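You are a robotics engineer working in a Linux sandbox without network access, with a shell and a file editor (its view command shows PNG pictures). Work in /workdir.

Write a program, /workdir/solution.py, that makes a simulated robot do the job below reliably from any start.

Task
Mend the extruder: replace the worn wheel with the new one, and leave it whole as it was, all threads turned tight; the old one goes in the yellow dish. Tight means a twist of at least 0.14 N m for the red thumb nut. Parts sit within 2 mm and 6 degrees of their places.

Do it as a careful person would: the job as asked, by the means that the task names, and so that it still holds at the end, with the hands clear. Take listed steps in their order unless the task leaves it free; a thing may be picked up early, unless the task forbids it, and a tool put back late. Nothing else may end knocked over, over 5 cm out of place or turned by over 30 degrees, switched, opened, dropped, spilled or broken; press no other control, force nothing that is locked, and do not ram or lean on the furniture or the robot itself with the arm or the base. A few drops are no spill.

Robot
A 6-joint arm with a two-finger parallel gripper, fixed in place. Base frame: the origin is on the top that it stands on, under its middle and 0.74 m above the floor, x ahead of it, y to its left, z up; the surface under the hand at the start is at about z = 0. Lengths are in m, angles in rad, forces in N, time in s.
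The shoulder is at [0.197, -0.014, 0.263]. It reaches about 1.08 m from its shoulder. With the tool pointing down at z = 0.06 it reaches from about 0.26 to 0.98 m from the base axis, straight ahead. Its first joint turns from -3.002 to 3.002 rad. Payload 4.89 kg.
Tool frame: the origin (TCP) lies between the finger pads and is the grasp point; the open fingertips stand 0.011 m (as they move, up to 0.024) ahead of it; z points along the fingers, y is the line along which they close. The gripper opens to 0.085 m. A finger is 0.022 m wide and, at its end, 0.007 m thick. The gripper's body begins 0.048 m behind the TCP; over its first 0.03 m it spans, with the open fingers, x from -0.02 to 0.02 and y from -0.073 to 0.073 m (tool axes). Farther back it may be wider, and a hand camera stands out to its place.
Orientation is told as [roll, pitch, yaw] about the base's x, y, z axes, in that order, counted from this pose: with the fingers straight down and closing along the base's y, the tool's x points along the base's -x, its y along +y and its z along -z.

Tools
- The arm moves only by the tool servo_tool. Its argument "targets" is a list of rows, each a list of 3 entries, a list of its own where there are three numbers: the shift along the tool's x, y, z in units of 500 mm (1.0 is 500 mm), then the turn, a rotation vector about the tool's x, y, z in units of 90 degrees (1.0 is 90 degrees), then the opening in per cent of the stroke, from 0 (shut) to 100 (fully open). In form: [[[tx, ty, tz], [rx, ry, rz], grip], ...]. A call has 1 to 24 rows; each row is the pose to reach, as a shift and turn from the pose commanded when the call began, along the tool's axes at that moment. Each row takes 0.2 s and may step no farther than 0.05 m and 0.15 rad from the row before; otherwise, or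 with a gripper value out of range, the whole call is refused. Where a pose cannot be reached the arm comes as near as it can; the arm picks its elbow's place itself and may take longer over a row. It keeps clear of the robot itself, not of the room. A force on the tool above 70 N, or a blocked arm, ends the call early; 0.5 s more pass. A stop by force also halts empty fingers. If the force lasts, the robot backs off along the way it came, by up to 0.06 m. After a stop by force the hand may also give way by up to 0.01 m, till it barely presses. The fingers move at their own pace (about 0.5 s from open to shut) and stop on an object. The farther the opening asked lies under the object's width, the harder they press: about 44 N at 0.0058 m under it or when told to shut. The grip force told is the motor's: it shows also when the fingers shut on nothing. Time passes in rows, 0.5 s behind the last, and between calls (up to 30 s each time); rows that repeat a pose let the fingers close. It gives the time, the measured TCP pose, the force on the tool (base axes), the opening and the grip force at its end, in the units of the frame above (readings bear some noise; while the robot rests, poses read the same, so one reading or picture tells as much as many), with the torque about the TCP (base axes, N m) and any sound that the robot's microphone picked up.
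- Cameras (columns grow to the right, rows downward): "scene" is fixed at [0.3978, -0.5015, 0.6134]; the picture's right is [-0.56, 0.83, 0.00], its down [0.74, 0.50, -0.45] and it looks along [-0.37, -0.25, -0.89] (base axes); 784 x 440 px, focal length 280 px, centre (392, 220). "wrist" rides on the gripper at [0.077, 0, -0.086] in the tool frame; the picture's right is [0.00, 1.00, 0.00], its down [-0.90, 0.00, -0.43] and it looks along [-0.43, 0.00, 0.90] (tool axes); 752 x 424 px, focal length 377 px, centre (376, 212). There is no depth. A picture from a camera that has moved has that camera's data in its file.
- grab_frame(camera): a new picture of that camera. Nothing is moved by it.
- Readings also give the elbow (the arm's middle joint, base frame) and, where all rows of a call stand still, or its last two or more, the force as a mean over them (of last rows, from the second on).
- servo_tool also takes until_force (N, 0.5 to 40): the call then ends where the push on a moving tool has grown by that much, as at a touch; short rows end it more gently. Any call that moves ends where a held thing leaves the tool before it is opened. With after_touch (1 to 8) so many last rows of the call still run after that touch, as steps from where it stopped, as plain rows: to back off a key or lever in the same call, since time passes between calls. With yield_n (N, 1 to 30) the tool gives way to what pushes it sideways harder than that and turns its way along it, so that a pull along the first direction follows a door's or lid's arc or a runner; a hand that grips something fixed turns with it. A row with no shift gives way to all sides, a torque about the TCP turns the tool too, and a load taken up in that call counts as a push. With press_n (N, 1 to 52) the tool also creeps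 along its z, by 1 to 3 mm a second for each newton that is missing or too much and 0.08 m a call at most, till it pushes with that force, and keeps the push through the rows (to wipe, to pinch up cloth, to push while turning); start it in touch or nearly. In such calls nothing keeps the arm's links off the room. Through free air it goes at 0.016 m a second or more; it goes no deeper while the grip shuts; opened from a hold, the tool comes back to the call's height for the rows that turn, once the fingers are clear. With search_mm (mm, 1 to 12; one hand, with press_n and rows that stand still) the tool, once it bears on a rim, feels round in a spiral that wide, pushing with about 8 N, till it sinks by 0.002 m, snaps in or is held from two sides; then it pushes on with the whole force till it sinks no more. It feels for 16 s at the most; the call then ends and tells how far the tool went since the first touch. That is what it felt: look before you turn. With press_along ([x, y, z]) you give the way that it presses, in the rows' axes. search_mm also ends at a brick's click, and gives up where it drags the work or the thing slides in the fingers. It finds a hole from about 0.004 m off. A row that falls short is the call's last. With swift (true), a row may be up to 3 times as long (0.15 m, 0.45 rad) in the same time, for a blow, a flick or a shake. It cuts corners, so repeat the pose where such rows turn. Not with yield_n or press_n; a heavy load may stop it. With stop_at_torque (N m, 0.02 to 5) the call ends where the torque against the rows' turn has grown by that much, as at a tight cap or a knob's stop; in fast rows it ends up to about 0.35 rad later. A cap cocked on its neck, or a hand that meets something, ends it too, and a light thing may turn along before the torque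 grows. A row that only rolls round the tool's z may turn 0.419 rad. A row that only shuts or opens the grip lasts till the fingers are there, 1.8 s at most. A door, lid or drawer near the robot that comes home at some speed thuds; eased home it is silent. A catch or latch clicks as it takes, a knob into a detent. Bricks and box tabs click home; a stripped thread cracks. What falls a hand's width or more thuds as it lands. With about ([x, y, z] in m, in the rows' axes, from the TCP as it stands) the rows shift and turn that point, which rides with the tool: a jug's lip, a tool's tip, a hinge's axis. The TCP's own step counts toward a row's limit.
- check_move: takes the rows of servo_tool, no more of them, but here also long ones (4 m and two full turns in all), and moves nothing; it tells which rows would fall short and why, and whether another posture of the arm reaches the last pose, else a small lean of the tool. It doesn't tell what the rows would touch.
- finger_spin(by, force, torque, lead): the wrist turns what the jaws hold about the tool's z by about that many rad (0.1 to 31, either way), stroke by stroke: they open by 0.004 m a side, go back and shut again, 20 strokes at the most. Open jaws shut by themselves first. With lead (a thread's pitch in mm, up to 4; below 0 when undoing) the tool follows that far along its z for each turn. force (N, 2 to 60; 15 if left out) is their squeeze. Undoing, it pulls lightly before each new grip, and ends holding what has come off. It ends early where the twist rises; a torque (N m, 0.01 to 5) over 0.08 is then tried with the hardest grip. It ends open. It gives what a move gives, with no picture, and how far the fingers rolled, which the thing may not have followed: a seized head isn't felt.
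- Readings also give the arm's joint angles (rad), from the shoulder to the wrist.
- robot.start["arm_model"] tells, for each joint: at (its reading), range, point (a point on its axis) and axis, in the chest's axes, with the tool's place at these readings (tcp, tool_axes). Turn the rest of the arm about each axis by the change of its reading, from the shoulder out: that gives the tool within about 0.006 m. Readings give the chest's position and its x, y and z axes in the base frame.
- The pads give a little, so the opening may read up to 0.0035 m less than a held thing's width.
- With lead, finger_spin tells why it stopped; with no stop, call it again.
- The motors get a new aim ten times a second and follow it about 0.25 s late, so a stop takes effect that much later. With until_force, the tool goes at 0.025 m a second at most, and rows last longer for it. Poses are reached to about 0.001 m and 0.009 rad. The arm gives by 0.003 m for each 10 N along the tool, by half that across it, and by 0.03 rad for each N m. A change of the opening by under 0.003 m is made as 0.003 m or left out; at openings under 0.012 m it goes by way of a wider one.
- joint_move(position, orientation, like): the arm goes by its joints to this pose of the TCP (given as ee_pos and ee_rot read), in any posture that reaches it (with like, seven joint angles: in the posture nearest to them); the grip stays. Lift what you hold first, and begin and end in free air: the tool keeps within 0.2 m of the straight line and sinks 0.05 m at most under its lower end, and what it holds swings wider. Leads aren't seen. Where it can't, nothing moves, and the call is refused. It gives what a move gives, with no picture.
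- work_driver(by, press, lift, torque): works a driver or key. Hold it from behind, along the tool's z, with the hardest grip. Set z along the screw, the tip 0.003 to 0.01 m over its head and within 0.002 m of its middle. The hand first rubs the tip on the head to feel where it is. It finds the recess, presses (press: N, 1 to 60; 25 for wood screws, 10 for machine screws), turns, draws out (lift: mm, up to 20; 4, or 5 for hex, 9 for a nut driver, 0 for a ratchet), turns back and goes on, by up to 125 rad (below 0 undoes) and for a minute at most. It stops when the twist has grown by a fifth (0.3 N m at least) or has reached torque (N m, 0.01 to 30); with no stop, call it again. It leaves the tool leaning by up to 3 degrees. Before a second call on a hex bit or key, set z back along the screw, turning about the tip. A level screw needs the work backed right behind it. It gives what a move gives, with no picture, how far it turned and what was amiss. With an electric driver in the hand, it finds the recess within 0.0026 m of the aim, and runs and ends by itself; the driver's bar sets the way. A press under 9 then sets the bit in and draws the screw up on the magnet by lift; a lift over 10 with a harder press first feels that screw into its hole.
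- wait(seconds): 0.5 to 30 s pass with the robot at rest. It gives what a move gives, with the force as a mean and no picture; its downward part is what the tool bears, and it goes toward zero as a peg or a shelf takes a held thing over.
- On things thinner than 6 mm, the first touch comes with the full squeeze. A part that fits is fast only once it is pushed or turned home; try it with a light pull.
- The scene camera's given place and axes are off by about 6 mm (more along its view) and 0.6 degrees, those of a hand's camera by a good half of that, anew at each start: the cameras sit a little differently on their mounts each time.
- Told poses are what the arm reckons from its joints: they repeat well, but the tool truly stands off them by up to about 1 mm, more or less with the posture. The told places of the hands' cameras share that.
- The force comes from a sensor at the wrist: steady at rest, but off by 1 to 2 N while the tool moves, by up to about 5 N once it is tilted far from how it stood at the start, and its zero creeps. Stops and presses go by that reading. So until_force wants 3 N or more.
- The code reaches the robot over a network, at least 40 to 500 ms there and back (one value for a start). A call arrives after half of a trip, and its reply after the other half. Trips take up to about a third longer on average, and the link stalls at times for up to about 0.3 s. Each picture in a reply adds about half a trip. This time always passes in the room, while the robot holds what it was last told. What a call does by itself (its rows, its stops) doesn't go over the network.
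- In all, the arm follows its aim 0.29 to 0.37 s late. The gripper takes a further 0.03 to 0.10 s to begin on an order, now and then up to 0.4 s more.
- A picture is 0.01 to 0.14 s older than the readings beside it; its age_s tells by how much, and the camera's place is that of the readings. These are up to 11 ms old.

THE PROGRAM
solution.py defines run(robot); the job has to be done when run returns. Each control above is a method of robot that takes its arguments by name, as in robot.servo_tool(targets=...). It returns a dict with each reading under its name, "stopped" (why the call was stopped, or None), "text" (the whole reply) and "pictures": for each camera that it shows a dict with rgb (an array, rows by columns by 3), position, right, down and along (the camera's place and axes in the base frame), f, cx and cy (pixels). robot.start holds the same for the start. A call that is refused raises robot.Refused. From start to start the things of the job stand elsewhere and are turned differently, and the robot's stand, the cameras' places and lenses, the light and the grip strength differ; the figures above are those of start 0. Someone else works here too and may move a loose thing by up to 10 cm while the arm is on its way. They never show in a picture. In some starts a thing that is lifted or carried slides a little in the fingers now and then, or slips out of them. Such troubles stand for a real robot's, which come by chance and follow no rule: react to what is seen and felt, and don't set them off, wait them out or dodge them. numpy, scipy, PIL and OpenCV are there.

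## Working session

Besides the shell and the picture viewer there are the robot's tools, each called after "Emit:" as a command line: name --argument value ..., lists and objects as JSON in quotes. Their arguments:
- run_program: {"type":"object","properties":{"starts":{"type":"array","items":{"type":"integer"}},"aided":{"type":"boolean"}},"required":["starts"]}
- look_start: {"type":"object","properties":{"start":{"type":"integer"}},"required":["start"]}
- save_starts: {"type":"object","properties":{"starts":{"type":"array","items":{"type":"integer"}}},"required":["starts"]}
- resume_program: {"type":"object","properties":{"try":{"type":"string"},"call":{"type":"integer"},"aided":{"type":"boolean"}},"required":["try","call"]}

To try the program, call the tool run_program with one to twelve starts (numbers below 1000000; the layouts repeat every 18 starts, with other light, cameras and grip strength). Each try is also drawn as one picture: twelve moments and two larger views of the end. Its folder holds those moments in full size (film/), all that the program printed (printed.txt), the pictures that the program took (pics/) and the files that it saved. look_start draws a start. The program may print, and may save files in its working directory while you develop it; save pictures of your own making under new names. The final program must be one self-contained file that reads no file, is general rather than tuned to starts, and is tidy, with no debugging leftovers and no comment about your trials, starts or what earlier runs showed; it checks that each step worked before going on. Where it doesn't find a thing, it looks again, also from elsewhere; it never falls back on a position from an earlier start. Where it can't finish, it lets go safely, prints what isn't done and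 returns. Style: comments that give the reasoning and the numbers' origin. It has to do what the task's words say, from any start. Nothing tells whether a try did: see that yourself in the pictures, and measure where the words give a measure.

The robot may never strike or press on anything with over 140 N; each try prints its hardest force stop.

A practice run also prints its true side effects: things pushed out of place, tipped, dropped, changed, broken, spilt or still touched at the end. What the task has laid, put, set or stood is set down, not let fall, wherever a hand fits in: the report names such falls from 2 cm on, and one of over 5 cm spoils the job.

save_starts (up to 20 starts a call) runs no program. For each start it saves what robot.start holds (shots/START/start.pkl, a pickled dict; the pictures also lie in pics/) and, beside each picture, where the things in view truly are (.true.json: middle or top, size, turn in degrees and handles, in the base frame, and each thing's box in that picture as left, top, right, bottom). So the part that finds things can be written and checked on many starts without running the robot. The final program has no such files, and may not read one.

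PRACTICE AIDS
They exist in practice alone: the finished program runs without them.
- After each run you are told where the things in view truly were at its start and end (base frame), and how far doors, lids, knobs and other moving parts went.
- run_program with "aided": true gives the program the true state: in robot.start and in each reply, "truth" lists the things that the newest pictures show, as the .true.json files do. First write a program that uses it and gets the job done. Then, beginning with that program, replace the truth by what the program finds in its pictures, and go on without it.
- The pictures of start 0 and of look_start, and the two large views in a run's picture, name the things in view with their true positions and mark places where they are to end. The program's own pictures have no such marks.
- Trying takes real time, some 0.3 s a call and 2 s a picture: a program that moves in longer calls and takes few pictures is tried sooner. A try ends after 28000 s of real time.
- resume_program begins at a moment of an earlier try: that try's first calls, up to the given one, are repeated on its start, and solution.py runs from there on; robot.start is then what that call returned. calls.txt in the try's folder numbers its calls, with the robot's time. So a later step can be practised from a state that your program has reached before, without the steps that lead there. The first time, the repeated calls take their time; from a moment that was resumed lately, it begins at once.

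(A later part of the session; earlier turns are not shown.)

```bash
cd /workdir && cat src/p2_vision.py
```

```text
# ---------------------------------------------------------------- pictures

# Middle and half width of each colour's hue, in degrees. Hue stays put under shade and glare.
HUES = {'red': (-1, 9), 'orange': (19, 8), 'brass': (37, 11), 'yellow': (51, 15), 'blue': (215, 25)}


class Camera:
    """A pinhole camera at its told pose, corrected by its mount's error (shift and turn in its own axes)."""

    def __init__(self, picture, mount):
        told = np.array([picture['right'], picture['down'], picture['along']], float)
        self.position = np.array(picture['position']) + mount[:3] @ told
        self.axes = Rotation.from_rotvec(mount[3:]).as_matrix() @ told
        self.f, self.centre = picture['f'], np.array([picture['cx'], picture['cy']]) - 0.5

    def project(self, points):
        local = (points - self.position) @ self.axes.T
        return self.centre + self.f * local[..., :2] / np.maximum(local[..., 2:], 1e-3)

    def ray(self, pixel):
        return np.r_[(pixel - self.centre) / self.f, 1.0] @ self.axes

    def refer_to(self, origin, axes):
        """Take places in another frame from now on."""
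        self.position, self.axes = (self.position - origin) @ axes, self.axes @ axes


def sample(image, pixels, outside=0):
    """The image between its pixels, at a list or a table of places."""
    table = np.clip(pixels, -9, 9999).astype(np.float32).reshape(len(pixels), -1, 2)
    values = cv2.remap(image, table[..., 0], table[..., 1], cv2.INTER_LINEAR, borderValue=outside)
    return values.reshape(pixels.shape[:-1] + image.shape[2:])


class View:
    """A picture, freed of its colour cast, with its camera, its colour maps and the region that the fingers hide."""

    def __init__(self, picture, mount=(0.0,) * 6, cast=1.0, fingers=()):
        self.picture, self.camera, self.maps = picture, Camera(picture, np.array(mount)), {}
        self.rgb = cv2.GaussianBlur((np.asarray(picture['rgb']) / 255 / cast).astype(np.float32), (0, 0), 0.7)
        self.hidden = self.mask(fingers)
        self.hidden[:3] = self.hidden[-3:] = self.hidden[:, :3] = self.hidden[:, -3:] = 1

    def mask(self, solids):
        mask = np.zeros(self.rgb.shape[:2], np.uint8)
        for solid in solids:
            corners = np.round(self.camera.project(solid)).clip(-9999, 9999).astype(np.int32)
            cv2.fillConvexPoly(mask, cv2.convexHull(corners), 1)
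        return mask

    def map(self, colour):
        """Higher where a pixel has that colour. 'dark' and 'steel' are logarithms, so only their steps count."""
        if colour not in self.maps:
            hue, saturation, value = cv2.split(cv2.cvtColor(self.rgb, cv2.COLOR_RGB2HSV))
            # The 0.04 keeps the grain of nearly black pixels from counting as colour or contrast.
            vivid = np.clip((saturation * value / (value + 0.04) - 0.2) / 0.25, 0, 1)
            if colour in HUES:
                middle, half = HUES[colour]
                off = np.abs((hue - middle + 180) % 360 - 180)
                self.maps[colour] = vivid * np.clip((half - off) / 4 + 0.5, 0, 1)
            else:
                self.maps[colour] = {'vivid': vivid, 'dark': -np.log(value + 0.04),
                                     'steel': np.log(self.rgb.min(axis=2) + 0.04)}[colour]
        return self.maps[colour]

    def share(self, colour, solid):
        """The mean of a colour map over what shows of a solid."""
        inside = self.mask([solid]) > self.hidden
        return float(self.map(colour)[inside].mean()) if inside.any() else 0.0

    def blobs(self, colour, z, smallest, largest):
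        """Places of the patches of a colour that would have a diameter in that range at the height z."""
        mask = cv2.morphologyEx((self.map(colour) > 0.4).astype(np.uint8), cv2.MORPH_CLOSE, np.ones((3, 3), np.uint8))
        places = []
        for contour in cv2.findContours(mask, cv2.RETR_EXTERNAL, cv2.CHAIN_APPROX_NONE)[0]:
            hull = cv2.convexHull(contour)
            moments = cv2.moments(hull)
            if moments['m00'] < 4:
                continue
            ray = self.camera.ray(np.array([moments['m10'], moments['m01']]) / moments['m00'])
            depth = (z - self.camera.position[2]) / min(ray[2], -1e-3)
            area = (moments['m00'] + cv2.arcLength(hull, True) / 2) / np.linalg.norm(ray)
            if smallest < 2 * np.sqrt(area / np.pi) * depth / self.camera.f < largest:
                places.append(self.camera.position + depth * ray)
        return places


def trace(view, camera, solid, colour, reach):
    """Look for a convex solid's edge within `reach` pixels of its outline.

    Returns points of the outline (as blends of the solid's corners), their outward normals, the edge
    found along each normal, and how clear it is, from 0 to 1. The colour map tells which edge is the
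    solid's own; the steepest change of the picture tells exactly where it lies.
    """
    corners = camera.project(solid)
    first = cv2.convexHull(corners.astype(np.float32), returnPoints=False)[:, 0]
    second = np.roll(first, -1)
    sides = corners[second] - corners[first]
    lengths = np.linalg.norm(sides, axis=1) + 1e-9
    ends = np.cumsum(lengths)
    along = np.linspace(0, ends[-1], int(np.clip(ends[-1] / 3, 24, 160)), endpoint=False)
    side, rows = np.searchsorted(ends, along, side='right'), np.arange(len(along))
    rest = (ends[side] - along) / lengths[side]
    blend = np.zeros((len(along), len(solid)))
    blend[rows, first[side]] = rest
    blend[rows, second[side]] += 1 - rest
    points = camera.project(blend @ solid)
    normals = sides[side][:, ::-1] * [1, -1] / lengths[side, None]

    # Samples lie half a pixel apart: the map's drop is taken over 4 pixels, the slope over one.
    steps = np.arange(-reach - 2, reach + 2.1, 0.5)
    lines = points[:, None] + normals[:, None] * steps[:, None]
    member, rgb, steps = sample(view.map(colour), lines), sample(view.rgb, lines), steps[4:-4]
    drop = np.clip(member[:, :-8] - member[:, 8:], 0, 0.6)
    slope = np.linalg.norm(rgb[:, 5:-3] - rgb[:, 3:-5], axis=2)
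    level = 2 * np.linalg.norm(rgb, axis=2).mean(axis=1, keepdims=True) + 0.1
    score = drop * slope / level * (1 - 0.5 * (steps / reach) ** 2)
    best = score.argmax(axis=1).clip(1, len(steps) - 2)
    before, peak, after = (slope[rows, best + k] for k in (-1, 0, 1))
    between = np.clip((after - before) / (2 * np.maximum(2 * peak - before - after, 1e-6)), -1, 1)
    edges = points + normals * (steps[best] + 0.5 * between)[:, None]
    clear = np.clip(score[rows, best] / 0.015, 0, 1) * (drop[rows, best] > 0.12)
    seen = (sample(view.hidden, points, 1) | sample(view.hidden, edges, 1)) == 0
    return blend[seen], normals[seen], edges[seen], clear[seen]


def fit(scene, guess, spread, reaches=(8, 4, 2.5), stiffness=0.5):
    """Adjust values till the outlines of scene(values), a list of (view, camera, solid, colour), lie on edges.

    `spread` is how far each value may be off (0 holds it); going that far costs as much as one edge
    point that misses by `stiffness` pixels. Returns the values and, for each solid, the share of its
    visible outline that lies on a clear edge (nan where it is out of sight).
    """
    guess, spread = np.array(guess, float), np.array(spread, float)
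    scale = np.diag(spread)[spread > 0]
    change = np.zeros(len(scale))

    def misses(trial):
        items = scene(guess + trial @ scale)
        return [((camera.project(blend @ solid) - edges) * normals).sum(axis=1)
                for (_, camera, solid, _), (blend, normals, edges, _) in zip(items, traces)]

    def residuals(trial):
        # Cauchy's loss, on the edges alone: one that is far off belongs to something else.
        miss = np.concatenate(misses(trial)) / (reach / 4)
        return np.r_[np.sign(miss) * np.sqrt(np.log1p(miss ** 2) * weight) * reach / 4, trial * stiffness]

    for reach in reaches:
        traces = [trace(*item, reach) for item in scene(guess + change @ scale)]
        weight = np.concatenate([clear for *_, clear in traces])
        change = least_squares(residuals, change, max_nfev=15).x
    matches = [np.mean((np.abs(miss) < 1.3) * clear) if len(miss) > 8 else np.nan
               for miss, (*_, clear) in zip(misses(change), traces)]
    return guess + change @ scale, np.array(matches)


def mean_match(matches):
    seen = matches[~np.isnan(matches)]
    return float(seen.mean()) if len(seen) else 0.0


def fit_solids(views, solids, pose, spread, reaches=(8, 4, 2.5)):
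    """The pose of a rigid group of (solid, colour) in these views, and how well it matches."""
    pose, matches = fit(lambda p: [(view, view.camera, posed(solid, p), colour)
                                   for view in views for solid, colour in solids], pose, spread, reaches)
    return pose, mean_match(matches)


def fit_loose(part, views, pose, spread, reaches=(8, 4, 2.5)):
    """The same for a loose part. A round one also shows the mouth of its bore, on the face turned to the camera."""
    shown = [(view, part.solid, part.colour) for view in views]
    for view in views if part.round else ():
        sight = view.camera.position - pose[:3]
        facing = turn(pose[3], pose[4])[:, 2] @ sight / np.linalg.norm(sight)
        if abs(facing) > 0.5:
            face = np.sign(facing) * part.height / 2
            shown.append((view, cylinder(BORE_RADIUS, face, face), 'dark'))
    pose, matches = fit(lambda p: [(view, view.camera, posed(solid, p), colour) for view, solid, colour in shown],
                        pose, spread, reaches)
    return pose, mean_match(matches)


def coloured_as(part, pose, views):
    """Glare may pale a part in one view, so the best view counts."""
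    solid = posed(part.solid, pose)
    if part.colour == 'dark':
        return np.mean([view.share('vivid', solid) for view in views]) < 0.55
    return max(view.share(part.colour, solid) for view in views) > 0.45


def fit_any_way_up(part, views, guess):
    """Fit a part as it stands; if that is poor, also lying on its side, and a nut also upside down."""
    pose, match = fit_loose(part, views, guess, [0.003, 0.003, 0.004, 0.1 * (not part.round), 0])
    if not part.round or match > 0.9:
        return pose, match
    ways = [(pose, match)]
    lying = [fit_loose(part, views, np.r_[guess[:2], guess[2] + (part.width - part.height) / 2, yaw, -QUARTER],
                       [0.003, 0.003, 0.004, 0.4, 0], (8, 5, 3, 2.5)) for yaw in np.arange(4) * np.pi / 4]
    side, side_match = max(lying, key=lambda way: way[1])
    if part in NUTS:
        # Turned over about the knurl's middle, the outline stays the same, and only the boss changes sides.
        def over(old, new):
            knurl = KNURL.mean(axis=0)
            return np.r_[posed(knurl, old) - turn(*new) @ knurl, new]

        ways.append(fit_loose(part, views, over(pose, (pose[3], -np.pi)), [0.003, 0.003, 0.004, 0, 0], (4, 2.5)))
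        side = max(side, over(side, (side[3] + np.pi, -QUARTER)),
                   key=lambda way: sum(view.share('red', posed(BOSS, way)) for view in views))
    return max(ways + [(side, side_match)], key=lambda way: way[1])


def on_extruder(part):
    return part.solid + [part.x, 0, part.seat + part.height / 2], part.colour


ASSEMBLED = [on_extruder(part) for part in (FAR_NUT, NEAR_NUT, COVER)]


def nut_pairs(view):
    """Poses of the extruder that pairs of red patches, a stud spacing apart, would stand for."""
    level = PLATE_THICKNESS + NUT_SEAT + FAR_NUT.height / 2
    for a, b in itertools.combinations(view.blobs('red', level, 0.012, 0.036), 2):
        middle, gap = (a + b) / 2, b - a
        if abs(np.linalg.norm(gap) - 2 * STUD_X) < 0.012:
            gap *= np.sign(gap[:2] @ middle[:2])
            yield np.array([middle[0], middle[1], PLATE_THICKNESS, np.arctan2(gap[1], gap[0]), 0.0])


class Bench:
    """The jig and the table around it, seen from above on a grid in the extruder's frame."""

    CELL = 0.002
    X, Y = np.meshgrid(np.arange(-0.44, 0.44, CELL), np.arange(-0.34, 0.34, CELL), indexing='ij')

    def __init__(self, pose, facing):
        self.pose, self.facing = pose.copy(), facing
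        self.past_edge = np.maximum(np.abs(self.X) - PLATE_HALF[0],
                                    np.abs(self.Y - facing * PLATE_SHIFT) - PLATE_HALF[1])
        # Deck, cover and nuts overhang the plate and hide it from the camera.
        self.head = posed(box((-0.051, -0.024, 0.045), (0.051, 0.024, NUT_SEAT + FAR_NUT.height)), pose)

    def under(self, pose, length, width):
        """The cells of a rectangle about a pose."""
        local = (self.points(0.0) - pose[:3]) @ turn(pose[3])
        return (np.abs(local[..., 0]) < length / 2) & (np.abs(local[..., 1]) < width / 2)

    def cells(self, points):
        local = (points - self.pose[:3]) @ turn(self.pose[3])
        index = np.round((local[..., :2] - [self.X[0, 0], self.Y[0, 0]]) / self.CELL).astype(int)
        return tuple(np.moveaxis(index.clip(0, np.array(self.X.shape) - 1), -1, 0))

    def points(self, height):
        return posed(np.dstack([self.X, self.Y, np.full(self.X.shape, height)]), self.pose)

    def flatten(self, view, image, height):
        """An image laid on the level plane at that height, and where the view shows that plane."""
        pixels = view.camera.project(self.points(height))
        hidden = view.hidden | view.mask([self.head] if height < WHEEL_SEAT else [])
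        return sample(image, pixels), sample(hidden, pixels, 1) == 0

    def cast(self, views):
        """The tint that light and camera give to the plate, which is a neutral pale grey."""
        flats = [self.flatten(view, view.rgb, 0.0) for view in views]
        colour = np.median(np.vstack([rgb[seen & (self.past_edge < -0.035)] for rgb, seen in flats]), axis=0)
        return colour / colour.mean()

    def likely_poses(self, part, views, level, region, count):
        """Where in the region a patch of the part's shape and colour stands out most from its surroundings."""
        height = level + part.height / 2
        yaws = [0.0] if part.round else np.arange(12) * np.pi / 12
        x, y = np.meshgrid(*[np.arange(-38, 39) * self.CELL] * 2, indexing='ij')
        total, seen_by = np.zeros((2, len(yaws)) + self.X.shape)
        for view in views:
            image, seen = self.flatten(view, view.map(part.colour), height)
            layers = np.dstack([image * seen, seen]).astype(np.float32)
            for k, yaw in enumerate(yaws):
                u, v = x * np.cos(yaw) + y * np.sin(yaw), y * np.cos(yaw) - x * np.sin(yaw)
                out = np.maximum(abs(u) - part.length / 2, abs(v) - part.width / 2)
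                out = np.hypot(x, y) - part.width / 2 if part.round else out
                # The ring keeps 5 mm off, since a slanting view draws a part out by about half its height.
                core, ring = (cv2.filter2D(layers, -1, kernel / kernel.sum(), borderType=cv2.BORDER_CONSTANT)
                              for kernel in (out < -0.001, (out > 0.005) & (out < 0.011)))
                enough = (core[..., 1] > 0.6) & (ring[..., 1] > 0.35)
                step = core[..., 0] / np.maximum(core[..., 1], 0.1) - ring[..., 0] / np.maximum(ring[..., 1], 0.1)
                total[k] += enough * np.tanh(step)
                seen_by[k] += enough
        score, poses = total / (seen_by + 0.2) * region, []
        while len(poses) < count and score.max() > 0.15:
            k, i, j = np.unravel_index(score.argmax(), score.shape)
            poses.append(np.r_[posed([self.X[i, j], self.Y[i, j], height], self.pose), self.pose[3] + yaws[k], 0.0])
            score[:, np.hypot(self.X - self.X[i, j], self.Y - self.Y[i, j]) < 0.8 * part.width] = 0
        return poses

    def heights(self, views, fitted, dish=None, ignore=()):
        """How high things may stand on each cell. Only what some view shows as plain and pale is bare.

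        `fitted` are the parts now on the extruder; the solids in `ignore` do not count.
        """
        bare = np.zeros(self.X.shape, bool)
        for view in views:
            # Shadows here are soft, so a band-pass tells the edges of things from them.
            dark = view.map('dark')
            busy = np.abs(cv2.GaussianBlur(dark, (0, 0), 1) - cv2.GaussianBlur(dark, (0, 0), 2.5)) > 0.035
            plain = ~ndimage.binary_dilation(busy, np.ones((3, 3)))
            plain &= (view.map('vivid') < 0.6) & (dark < np.median(dark) + 1.3)
            plain |= cv2.dilate(view.mask(ignore), np.ones((11, 11), np.uint8)) > 0
            flat, seen = self.flatten(view, plain.astype(np.uint8), 0.0)
            bare |= seen & (flat > 0)
        # An enclosed plain patch no larger than the dish is the top of something, or glare on it.
        labels = ndimage.label(bare)[0]
        bare &= np.bincount(labels.ravel())[labels] * self.CELL ** 2 > DISH.length * DISH.width
        # Loose things on the plate are lower than 30 mm; beside it a leaflet may rise at about 55 degrees.
        heights = np.where(bare, -PLATE_THICKNESS * (self.past_edge > 0.004),
                           0.03 * np.ceil(np.maximum(1, 1.4 * self.past_edge / 0.03)))
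        if dish is not None:
            heights[self.under(dish, DISH.length - 2 * DISH_WALL, DISH.width - 2 * DISH_WALL)] = DISH_FLOOR
        x, y = self.facing * self.X, np.abs(self.Y)
        for x_from, x_to, y_from, y_to, top in BLOCKS:
            heights[(x >= x_from) & (x <= x_to) & (y >= y_from) & (y <= y_to)] = top
        for part in fitted:
            cells = (np.abs(self.X - part.x) <= part.length / 2) & (y <= part.width / 2)
            heights[cells] = np.maximum(heights[cells], part.seat + part.height)
        return heights

    def room(self, heights, points, places, yaws):
        """For each yaw and place (all at one height), how far these points stay from what stands as high as they."""
        gaps = np.ones((len(yaws), len(places)))
        tops = np.unique(heights)
        bands = np.searchsorted(tops, places[0][2] - self.pose[2] + points[:, 2] - 0.0005).clip(1)
        for band in np.unique(bands[bands < len(tops)]):
            clear = heights < tops[band]
            distance = (ndimage.distance_transform_edt(clear) - ndimage.distance_transform_edt(~clear)) * self.CELL
            for k, yaw in enumerate(yaws):
                cells = self.cells(places[:, None] + points[bands == band] @ turn(yaw).T)
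                gaps[k] = np.minimum(gaps[k], distance[cells].min(axis=1))
        return gaps
```

```bash
cd /workdir && cat src/p3_arm.py
```

```text
# ---------------------------------------------------------------- the arm

FINGERS_DOWN = np.diag([-1.0, 1.0, -1.0])       # the tool's axes at zero roll, pitch and yaw


def yaw_and_pitch(attitude):
    return np.array([np.arctan2(-attitude[0, 1], attitude[1, 1]), -np.arcsin(attitude[2, 0])])


class Arm:
    """Absolute moves on top of servo_tool, whose rows count from the pose last commanded.

    The hand's axes are x away from the camera, y along the jaws and z up the fingers, so that
    turn(yaw, pitch) is its attitude, and a pitch above zero lifts the camera.
    """

    def __init__(self, robot):
        self.robot, self.reply, self.grip = robot, robot.start, 100.0
        model = robot.start['arm_model']
        self.axis = np.array(robot.start['chest position']) + np.array(model['point'][0])
        # With the fingers down, the tool stands this far beside the plane in which the arm folds.
        self.offset = abs((np.array(model['point'][6]) - model['point'][0]) @ np.array(model['axis'][1]))
        self.aim, self.aim_attitude = self.position, self.attitude

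    @property
    def position(self):
        return np.array(self.reply['ee_pos'])

    @property
    def attitude(self):
        return Rotation.from_euler('xyz', self.reply['ee_rot']).as_matrix()

    @property
    def yaw(self):
        return yaw_and_pitch(self.aim_attitude)[0]

    @property
    def opening(self):
        return self.reply['gripper_width']

    @property
    def squeezing(self):
        return self.opening - 0.085 * self.grip / 100 > 0.003

    def holds(self, part):
        """The pads give, so a held part may read up to 3.5 mm narrower than it is."""
        return self.squeezing and -0.0036 < self.opening - part.width < 0.003

    def bearing(self, place):
        return np.arctan2(place[1] - self.axis[1], place[0] - self.axis[0])

    def distance(self, place):
        return apart(place, self.axis)

    def swing(self, place):
        """The first joint's angle with the fingers down over this place."""
        return self.bearing(place) - np.arcsin(np.minimum(self.offset / self.distance(place), 1.0))

    def can_face(self, place, yaw):
        """Whether the last joint (3.05 rad either way) has that yaw in its range, with some to spare."""
        return np.abs(wrap(yaw - self.swing(place))) < 2.8

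    def rotation(self, place, yaw, pitch):
        """The change of yaw and pitch on the way to a pose, turning the way that keeps the wrist in range."""
        start, swings = yaw_and_pitch(self.aim_attitude), (self.swing(self.aim), self.swing(place))
        change = wrap(swings[1] - swings[0]) + wrap(yaw - swings[1]) - wrap(start[0] - swings[0])
        if np.linalg.norm(place - self.aim) < 0.1 and abs(wrap(change)) < 0.1:
            change = wrap(change)
        return np.array([change, pitch - start[1]])

    def row(self, shift, rotation):
        tool = self.aim_attitude @ FINGERS_DOWN
        target = turn(*yaw_and_pitch(self.aim_attitude) + rotation) @ FINGERS_DOWN
        return [list(shift @ tool / 0.5), list(Rotation.from_matrix(tool.T @ target).as_rotvec() / QUARTER), self.grip]

    def reaches(self, place, yaw, pitch):
        """Whether the hand can go over a place at its present height, and straight down to it."""
        over, rotation = np.r_[place[:2], self.aim[2]] - self.aim, self.rotation(place, yaw, pitch)
        rows = [self.row(share * over, share * rotation) for share in (0.25, 0.5, 0.75, 1)]
        return 'would fall short' not in self.robot.check_move(targets=rows + [self.row(place - self.aim, rotation)])

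    def move(self, place, yaw=None, pitch=None, opening=None, step=0.04, rest=0, **guards):
        """Go straight to a pose; what is left out stays. Returns whether a guard or the arm's reach ended it early."""
        if opening is not None:
            self.grip = float(np.clip(100 * opening / 0.085, 0, 100))
        place, now = np.array(place, float), yaw_and_pitch(self.aim_attitude)
        yaw, pitch = now[0] if yaw is None else yaw, now[1] if pitch is None else pitch
        while True:
            shift, rotation = place - self.aim, self.rotation(place, yaw, pitch)
            # Rows keep under the 0.05 m and 0.15 rad allowed, and a call's turn under half a circle.
            count = int(max(np.ceil(np.linalg.norm(shift) / step), np.ceil(np.linalg.norm(rotation) / 0.125), 1))
            shares = np.arange(1, min(count, 24 - rest) + 1) / count
            rows = [self.row(share * shift, share * rotation) for share in shares]
            self.reply = self.robot.servo_tool(targets=rows + rows[-1:] * (rest if shares[-1] == 1 else 0), **guards)
            stopped = self.reply['stopped'] or ''
            if 'as much as was asked' in stopped and shift.any():
                # After a touch the commanded pose stays on the move's line.
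                self.aim = self.aim + shift * ((self.position - self.aim) @ shift) / (shift @ shift)
                return True
            if stopped or 'press_n' in guards or 'out of reach' in self.reply['text']:
                self.aim, self.aim_attitude = self.position, self.attitude
                if stopped and not guards:
                    raise Setback('a part slipped out of the fingers' if 'left the tool' in stopped else stopped)
                return True
            # The arm lands on a grid of about 1 mm and half a degree, so its readings mend the tally only in part.
            reached = turn(*yaw_and_pitch(self.aim_attitude) + shares[-1] * rotation)
            error = Rotation.from_matrix(reached.T @ self.attitude).as_rotvec()
            self.aim_attitude = reached @ Rotation.from_rotvec(0.3 * error).as_matrix()
            self.aim = 0.7 * (self.aim + shares[-1] * shift) + 0.3 * self.position
            if shares[-1] == 1:
                return False

    def rise(self, z, step=0.02):
        if self.aim[2] < z - 0.002:
            self.move([self.aim[0], self.aim[1], z], step=step)

    def lower(self, z, force, step=0.002):
        """Go straight down to z; returns whether something was touched on the way."""
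        return self.move([self.aim[0], self.aim[1], z], step=step, until_force=force)

    def sweep(self, place, yaw):
        """Go to a place around the base rather than across it, at the greater of the two heights."""
        z = max(self.aim[2], place[2])
        self.rise(z)
        first, span = self.bearing(self.aim), self.bearing(place) - self.bearing(self.aim)
        legs, near = int(abs(span) / 0.6) + 1, self.distance(self.aim)
        for share in np.arange(1, legs) / legs:
            radius, angle = near + share * (self.distance(place) - near), first + share * span
            self.move([self.axis[0] + radius * np.cos(angle), self.axis[1] + radius * np.sin(angle), z], angle, 0.0)
        if z > place[2] + 0.01:
            self.move([place[0], place[1], z], yaw, 0.0)
        self.move(place, yaw, 0.0, rest=1)

    def settle(self, place, yaw, pitch):
        """Come to rest on the grid point nearest to a place."""
        for _ in range(4):
            if self.move(place, yaw, pitch, step=0.02, rest=1) or apart(self.position, place) < 0.0006:
                break

    def jaws(self, opening):
        self.grip = float(np.clip(100 * opening / 0.085, 0, 100))
        self.reply = self.robot.servo_tool(targets=[[[0, 0, 0], [0, 0, 0], self.grip]])

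    def spin(self, **how):
        """Call finger_spin, and return why it stopped."""
        self.reply = self.robot.finger_spin(**how)
        self.grip = max(100 * (self.opening - SQUEEZE * (self.reply['finger_force'] > 5)) / 0.085, 0.0)
        self.aim, self.aim_attitude = self.position, self.attitude
        return self.reply['stopped'] or ''
```

```bash
cd /workdir && sed -n 1,330p src/p4_job.py
```

```text
# ---------------------------------------------------------------- the job

class Eyes:
    """Where things are: the hand camera, its calibration, and what it has last seen."""

    def __init__(self, robot):
        self.robot, self.arm = robot, Arm(robot)
        self.mount, self.cast = np.zeros(6), 1.0                    # the hand camera's errors
        self.extruder = np.array([0, 0, PLATE_THICKNESS, 0, 0.0])   # its pose, refreshed at every step
        self.bench = None
        self.fitted = {FAR_NUT, NEAR_NUT, COVER, WORN_WHEEL}        # the parts that are on the extruder
        self.last_seen = {}                                         # the loose ones, as last seen or left

    def level(self, height):
        return self.extruder[2] + height

    def at(self, x, z=0.0):
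        return posed([x, 0.0, z], self.extruder)

    def home(self, part):
        """The pose of a part on its seat."""
        return np.r_[self.at(part.x, part.seat + part.height / 2), self.extruder[3], 0.0]

    def yaws(self, place, *turns):
        return [yaw for yaw in self.extruder[3] + np.array(turns) if self.arm.can_face(place, yaw)]

    def travel(self, place, yaw, pitch=0.0, opening=None, rest=0):
        """Up, across above the extruder's height, and down. The fingers open or shut only while they are above it."""
        self.arm.rise(self.level(CARRY))
        over = np.r_[place[:2], max(self.level(CARRY), place[2])]
        self.arm.move(over, yaw, pitch, opening, rest=rest)
        if over[2] > place[2]:
            self.arm.move(place, yaw, pitch)

    def look(self):
        picture = self.robot.grab_frame(camera='wrist')['pictures']['wrist']
        fingers = [box(*ends) @ self.arm.attitude.T + self.arm.position for ends in finger_boxes(self.arm.opening)]
        return View(picture, self.mount, self.cast, fingers)

    def look_from(self, place, height, yaw):
        """Empty fingers open wide, out of the picture's middle."""
        opening = None if self.arm.squeezing else 0.085
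        self.travel([place[0], place[1], self.level(height)], yaw, opening=opening, rest=2)
        return self.look()

    def overview(self):
        """A view of the plate; a part in the hand is not lifted higher for it."""
        height = CARRY if self.arm.squeezing else WIDE
        return self.look_from(self.extruder, height, self.yaws(self.extruder, QUARTER, -QUARTER)[0])

    # -------- finding the extruder and calibrating the camera on it

    def places_to_search(self):
        """The dish lies by the extruder and shows best from afar; then red pairs, then all the reach ahead."""
        arm = self.arm
        pictures = [self.robot.grab_frame(camera='scene')['pictures']['scene'], *self.robot.start['pictures'].values()]
        views = [self.look()] + [View(picture) for picture in pictures]
        places = [place for sizes in ((0.08, 0.102), (0.06, 0.12)) for view in views
                  for place in view.blobs('yellow', 0.025, *sizes)]
        places += [pose[:3] for view in views for pose in nut_pairs(view)] + [arm.position]
        angles = sorted(np.arange(-2, 2.1, 0.8), key=lambda angle: abs(angle - arm.bearing(arm.position)))
        places += [arm.axis + 0.55 * turn(angle)[:, 0] for angle in angles]
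        tried = []
        for place in places:
            reachable = 0.2 < arm.distance(place) < 0.95 and abs(arm.bearing(place)) < 2.4
            if reachable and all(apart(place, other) > 0.12 for other in tried):
                tried.append(place)
                yield arm.axis + np.clip(arm.distance(place), 0.42, 0.75) * turn(arm.bearing(place))[:, 0]

    def fit_mount(self, views, reaches):
        """Fit the extruder's pose and the camera's mount together, and return how well its worst part matches.

        Views from opposite sides tell the two apart. The mount is held stiffly to the 3 to 5 mm and
        0.006 rad that it may be off, since the points of one edge err together.
        """
        def scene(values):
            return [(view, camera, posed(solid, values), colour) for view in views
                    for camera in [Camera(view.picture, values[5:])] for solid, colour in ASSEMBLED]

        spread = [0.005, 0.005, 0, 0.05, 0] + [0.003, 0.003, 0.005] + [0.006] * 3
        values, matches = fit(scene, np.r_[self.extruder, self.mount], spread, reaches, stiffness=2)
        match = min(mean_match(column) for column in matches.reshape(len(views), -1).T)
        if match > 0.45:
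            self.extruder, self.mount = values[:5], values[5:]
        return match

    def find_extruder(self):
        """The leaflet shows the extruder life-size, but only the real one fits from opposite sides."""
        self.arm.rise(SEARCH)
        for place in self.places_to_search():
            found = []
            for side in (0, QUARTER, -QUARTER):
                self.arm.sweep([place[0], place[1], SEARCH], self.arm.bearing(place) + side)
                view = self.look()
                found += [fit_solids([view], ASSEMBLED, pose, [0.005, 0.005, 0, 0.1, 0], (4, 2.5))
                          for pose in nut_pairs(view)]
            tried = []
            for pose, match in sorted(found, key=lambda item: -item[1]):
                if match < 0.35 or not 0.28 < self.arm.distance(pose) < 0.9 or any(apart(pose, p) < 0.03 for p in tried):
                    continue
                tried.append(pose)
                self.extruder, views = pose, []
                # Not all from over its middle, where its turn and the camera's would look alike.
                for x, side in ((0.10, -QUARTER), (0.05, 0), (0, QUARTER)):
                    for yaw in self.yaws(self.at(x), side):
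                        self.arm.sweep(self.at(x, WIDE), yaw)
                        views.append(self.look())
                self.cast = Bench(pose, 1).cast([View(view.picture) for view in views])
                views = [View(view.picture, cast=self.cast) for view in views]
                if self.fit_mount(views, (14, 7, 4, 2.5)) > 0.45:
                    return views
        raise Setback('the extruder was not found')

    def survey(self):
        """A touch on the cover gives the true height; close views then fix the camera to a few tenths of a mm."""
        wide = self.find_extruder()
        expected = self.level(NUT_SEAT) + fingertip(0)
        self.travel(self.at(0, CARRY), self.yaws(self.extruder, QUARTER, -QUARTER)[0], opening=0.0)
        if self.arm.lower(expected + 0.012, 4, step=0.004) or not self.arm.lower(expected - 0.015, 4, step=0.001):
            raise Setback('the cover is not where it was seen')
        self.extruder[2] += self.arm.position[2] - expected
        close = [self.look_from(self.extruder, CARRY + 0.005, yaw)
                 for yaw in self.yaws(self.extruder, QUARTER, 0, -QUARTER)]
        if self.fit_mount(close + wide, (12, 6, 3, 2.5)) <= 0.45:
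            raise Setback('the extruder does not look as it should')
        close, wide = ([View(view.picture, self.mount, self.cast) for view in views] for views in (close, wide))
        cap = box((-0.003,) * 3, (0.003,) * 3)
        blue = {end: sum(view.share('blue', posed(cap + FITTING * [end, side, 1], self.extruder))
                         for view in close + wide for side in (-1, 1)) for end in (-1, 1)}
        self.bench = Bench(self.extruder, max(blue, key=blue.get))
        for part in (NEW_WHEEL, DISH):
            for pose in self.spot(part, wide, 0.45)[:1]:
                self.last_seen[part] = pose

    # -------- the extruder's state

    def inspect(self):
        """Look at the extruder from its end and its side, and find its pose anew: it has 1 mm of play in its nest."""
        yaws = sorted(self.yaws(self.extruder, 0, QUARTER, -QUARTER)[:2], key=lambda yaw: abs(wrap(yaw - self.arm.yaw)))
        views = [self.look_from(self.extruder, CARRY + 0.005, yaw) for yaw in yaws]
        pose, match = max((fit_solids(views, [solid], self.extruder, [0.002, 0.002, 0, 0.02, 0])
                           for solid in (on_extruder(COVER), (DECK, 'orange'))), key=lambda item: item[1])
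        if match > 0.55:
            self.extruder = pose
        return views

    def on_pin(self, part, views):
        """The part's pose if it is over its pins, be it on its seat or held up above it; else None."""
        # Brass mirrors the deck, so of the new wheel only the top face counts.
        solid = part.solid[part.solid[:, 2] > 0] if part is NEW_WHEEL else part.solid
        home, free = self.home(part), 0.03 * (not part.round)
        highest = part.pin_top - part.seat
        best, best_match = None, 0.5
        for lift, pitch in itertools.product(np.arange(0, highest, 0.004), (0,) if part.round else (0, -0.12, 0.12)):
            pose, match = fit_solids(views, [(solid, part.colour)], home + [0, 0, lift, 0, pitch],
                                     [0.001, 0.001, 0.002, free, free], (5, 3, 2.5))
            if (match > best_match and apart(pose, home) < 0.003 and -0.002 < pose[2] - home[2] < highest + 0.001
                    and coloured_as(part, pose, views)):
                best, best_match = pose, match
            if best_match > 0.75:
                break
        (self.fitted.discard if best is None else self.fitted.add)(part)
        return best

    def seated(self, part, pose):
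        """Heights are seen to about 0.5 mm, and the task allows 2 mm and 6 degrees."""
        return pose is not None and pose[2] - self.home(part)[2] < 0.0015 and abs(pose[4]) < 0.03

    def mouth_of_thread(self, nut, views):
        """Where a loose nut rests on its stud. The cover has play on the studs, so the stud itself is sought."""
        stud, match = fit_solids(views, [(cylinder(STUD_RADIUS, NUT_SEAT, STUD_TOP), 'steel')],
                                 np.r_[self.at(nut.x), 0, 0], [0.001, 0.001, 0, 0, 0], (4, 2.5))
        place = stud if match > 0.5 else self.at(nut.x)
        return np.r_[place[:2], self.level(THREAD_START + nut.height / 2), self.extruder[3], 0.0]

    # -------- loose parts

    def spot(self, part, views, least):
        """Poses at which the part matches at least so well, the likeliest first."""
        bench, before = self.bench, self.last_seen.get(part)
        guesses = bench.likely_poses(part, views, 0.0, bench.past_edge < 0.2, 5)
        if part.round and (part in NUTS) == (COVER in self.fitted):
            guesses += bench.likely_poses(part, views, part.seat, bench.under(self.extruder, 0.105, 0.052), 2)
        twins = [self.home(nut) if nut in self.fitted else self.last_seen.get(nut)
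                 for nut in NUTS if part in NUTS and nut is not part]
        found = []
        for guess in guesses:
            pose, match = fit_any_way_up(part, views, guess)
            if (match > least and abs(pose[2] - guess[2]) < 0.016 and coloured_as(part, pose, views)
                    and all(twin is None or apart(pose, twin) > 0.012 for twin in twins)):
                if before is not None:
                    match -= apart(pose, before)
                    if not part.round:
                        # Both ends look alike; the one nearest to the last known keeps the cover as it was.
                        pose[3] = before[3] + wrap(2 * (pose[3] - before[3])) / 2
                found.append((match, pose))
        return [pose for _, pose in sorted(found, key=lambda item: -item[0])]

    def look_closely(self, place):
        """Two views at right angles, with the camera neither behind the extruder nor out by the leaflet."""
        def drawback(yaw):
            line = np.array(place[:3]) - np.outer([0, 0.03, 0.06, 0.1], turn(yaw)[:, 0])
            cells = self.bench.cells(line)
            behind = (np.abs(self.bench.X[cells]) < 0.06) & (np.abs(self.bench.Y[cells]) < 0.033)
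            return 9 * behind[1:3].any() + 90 * max(self.bench.past_edge[cells][3] - 0.03, 0)

        yaws = sorted(self.yaws(place, 0, QUARTER, -QUARTER, np.pi),
                      key=lambda yaw: drawback(yaw) + abs(wrap(yaw - self.arm.yaw)))
        second = next(yaw for yaw in yaws[1:] if abs(wrap(yaw - yaws[0])) < 2)
        return [self.look_from(place, CLOSE, yaw) for yaw in (yaws[0], second)]

    def places_to_look(self, part):
        """Where the part was last seen, then wherever wide views from several sides suggest."""
        if part in self.last_seen:
            yield self.last_seen[part]
        for x in (0.0, 0.17, -0.08):
            views = [self.look_from(self.at(x), WIDE, yaw) for yaw in self.yaws(self.at(x), -QUARTER, QUARTER)]
            yield from self.spot(part, views, 0.4)[:2]

    def find(self, part):
        """A loose thing's pose, and close views of it from right above."""
        for place in self.places_to_look(part):
            for _ in range(2):
                views = self.look_closely(place)
                poses = self.spot(part, views, 0.5 if part is DISH else 0.6)
                if not poses:
                    break
                if apart(poses[0], place) < 0.04:
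                    self.last_seen[part] = poses[0]
                    return poses[0], views
                place = poses[0]
        raise Setback(f'the {part.name} was not found')


class Hands(Eyes):
    """Taking, carrying and setting down."""

    def __init__(self, robot):
        super().__init__(robot)
        self.held = None            # the part in the fingers,
        self.in_hand = None         # its pose in the hand's axes,
        self.in_hand_match = 0.0    # and how well the picture matched that pose when it was taken

    @staticmethod
    def grip_offset(part, part_pitch=0.0, pitch=0.0, ahead=0.0):
        """Where a part's middle is to be in the hand's axes: the lowest corner of the pads just clears its support."""
        above_tips = part.half_height(part_pitch) - TIP_GAP - 0.011 * abs(np.sin(pitch))
        return np.array([ahead, 0.0, above_tips]) @ turn(0, pitch) - fingertip(part.width) * UP

    @staticmethod
    def hand_points(part, offset, pitch):
        """The underside of the open hand, from the middle of the part."""
        return underside(finger_boxes(part.width + ROOMY) + BODY_BOXES, pitch) - turn(0, pitch) @ offset

    def free_spot(self, part, view, pitch=0.0):
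        """A pose for the part on bare plate, near by, and with room for the hand at that pitch."""
        arm, bench = self.arm, self.bench
        heights = bench.heights([view], self.fitted, self.last_seen.get(DISH))
        places = bench.points(part.height / 2)[::5, ::5][bench.past_edge[::5, ::5] < -0.015]
        # A strongly pitched hand leans away from the robot, where its wrist stays off the table.
        yaws = self.extruder[3] + np.array([0.0] if pitch else [0, QUARTER, -QUARTER])
        half = np.array([part.length, part.width, part.height - 0.002]) / 2
        for_part = bench.room(np.where(bench.past_edge > -0.004, 1, heights), underside([(-half, half)]), places, yaws)
        for_hand = bench.room(heights, self.hand_points(part, self.grip_offset(part, 0, pitch), pitch), places, yaws)
        # The shoulder passes close by the leaflet as the arm swings right, so spots to the right cost extra.
        cost = (apart(places.T, self.extruder) + 1.5 * np.maximum(arm.swing(self.extruder) - arm.swing(places.T), 0)
                + 4 * np.maximum(0.028 - for_part, 0) + 6 * np.maximum(0.016 - for_hand, 0)
                + 0.02 * np.arange(len(yaws))[:, None])
        # Nearer than 0.29 m to the first joint the wrist would meet the shoulder, as check_move tells.
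        cost[(for_part < 0.006) | (for_hand < 0.005) | ~arm.can_face(places.T, yaws[:, None])
             | (arm.distance(places.T) < 0.30) | (arm.distance(places.T) > 0.9 - 0.24 * np.sin(pitch))] = np.inf
        k, i = np.unravel_index(cost.argmin(), cost.shape)
        if np.isinf(cost[k, i]):
            raise Setback(f'there is no room for the {part.name}')
        return np.r_[places[i], yaws[k], 0.0]

    def best_grip(self, part, pose, views, ahead):
        """The hand's yaw and pitch that leave it most room around a loose part, of those that the arm reaches."""
        heights = self.bench.heights(views, self.fitted, self.last_seen.get(DISH), [posed(part.solid, pose)])
        if part.round and abs(np.sin(pose[4])) < 0.5:
            turns = np.arange(-11, 12) * np.pi / 12
            yaws, costs = self.extruder[3] + turns, 0.0005 * np.abs(turns)
        else:
            yaws, costs = pose[3] + np.array([0, np.pi]), np.array([0, 0.006 * (part not in WHEELS)])
        # A nut that lies upside down has far to roll, so the hand starts leaning back if it can.
        wanted, grips = PITCH_BACK * (pose[4] < -2), []
        for pitch in {wanted, 0.0, 0.2, 0.4} if part.round else {0.0}:
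            offset = self.grip_offset(part, pose[4], pitch, ahead)
            gaps = self.bench.room(heights, self.hand_points(part, offset, pitch), pose[None, :3], yaws)[:, 0]
            # 4 mm of room are needed, and more is welcome.
            merits = np.minimum(gaps, 0.004) + np.minimum(gaps, 0.016) / 4 - costs - 0.02 * abs(pitch - wanted)
            grips += [(merit, yaw, pitch, pose[:3] - turn(yaw, pitch) @ offset) for merit, yaw in zip(merits, yaws)]
        for _, yaw, pitch, tcp in sorted(grips, key=lambda grip: -grip[0]):
            if self.arm.can_face(tcp, yaw) and self.arm.reaches(tcp, yaw, pitch):
                return yaw, pitch
        raise Setback(f'the {part.name} is out of reach')

    def grasp(self, part, pose, yaw, pitch=0.0, ahead=0.0):
        """Come down around a part and shut the fingers on it."""
        tcp = pose[:3] - turn(yaw, pitch) @ self.grip_offset(part, pose[4], pitch, ahead)
        above = tcp + (2 * part.half_height(pose[4]) + 0.012) * UP
        self.travel(above, yaw, pitch, part.width + ROOMY)
        self.arm.settle(above, yaw, pitch)
        if self.arm.lower(tcp[2], 5, step=0.003) and self.arm.position[2] > tcp[2] + 0.003:
            raise Setback(f'something is in the way of the fingers at the {part.name}')
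        self.arm.jaws(part.width - SQUEEZE)
        if not self.arm.holds(part):
            raise Setback(f'the fingers missed the {part.name}')

    def take(self, part, pose, yaw, pitch=0.0, ahead=0.0):
        """Grasp a part, and note just how it sits in the fingers."""
        self.grasp(part, pose, yaw, pitch, ahead)
        # A pitch counts the other way when the hand faces a part's other end; a wheel is alike both ways up.
        lean = pose[4] * np.sign(np.cos(yaw - pose[3])) if part not in WHEELS else pose[4]
        lean -= 2 * np.pi * (lean > 1) + pitch
        self.held, self.in_hand = part, np.r_[((pose[:3] - self.arm.position) @ self.arm.attitude) * [1, 0, 1], 0, lean]
        seen, self.in_hand_match = self.fit_held(self.look_in_hand(), self.in_hand, slid=False)
        if self.in_hand_match > 0.45:
            self.in_hand = seen

    def look_in_hand(self):
        view = self.look()
        view.camera.refer_to(self.arm.position, self.arm.attitude)
        return view

    def fit_held(self, view, guess, slid):
        """One picture tells depth poorly, so depth and lean stay as known unless the part has slid."""
        return fit_loose(self.held, [view], guess, [0.003, 0.0003, 0.003 * slid, 0, 0.15 * slid], (8, 4, 2.5))
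```

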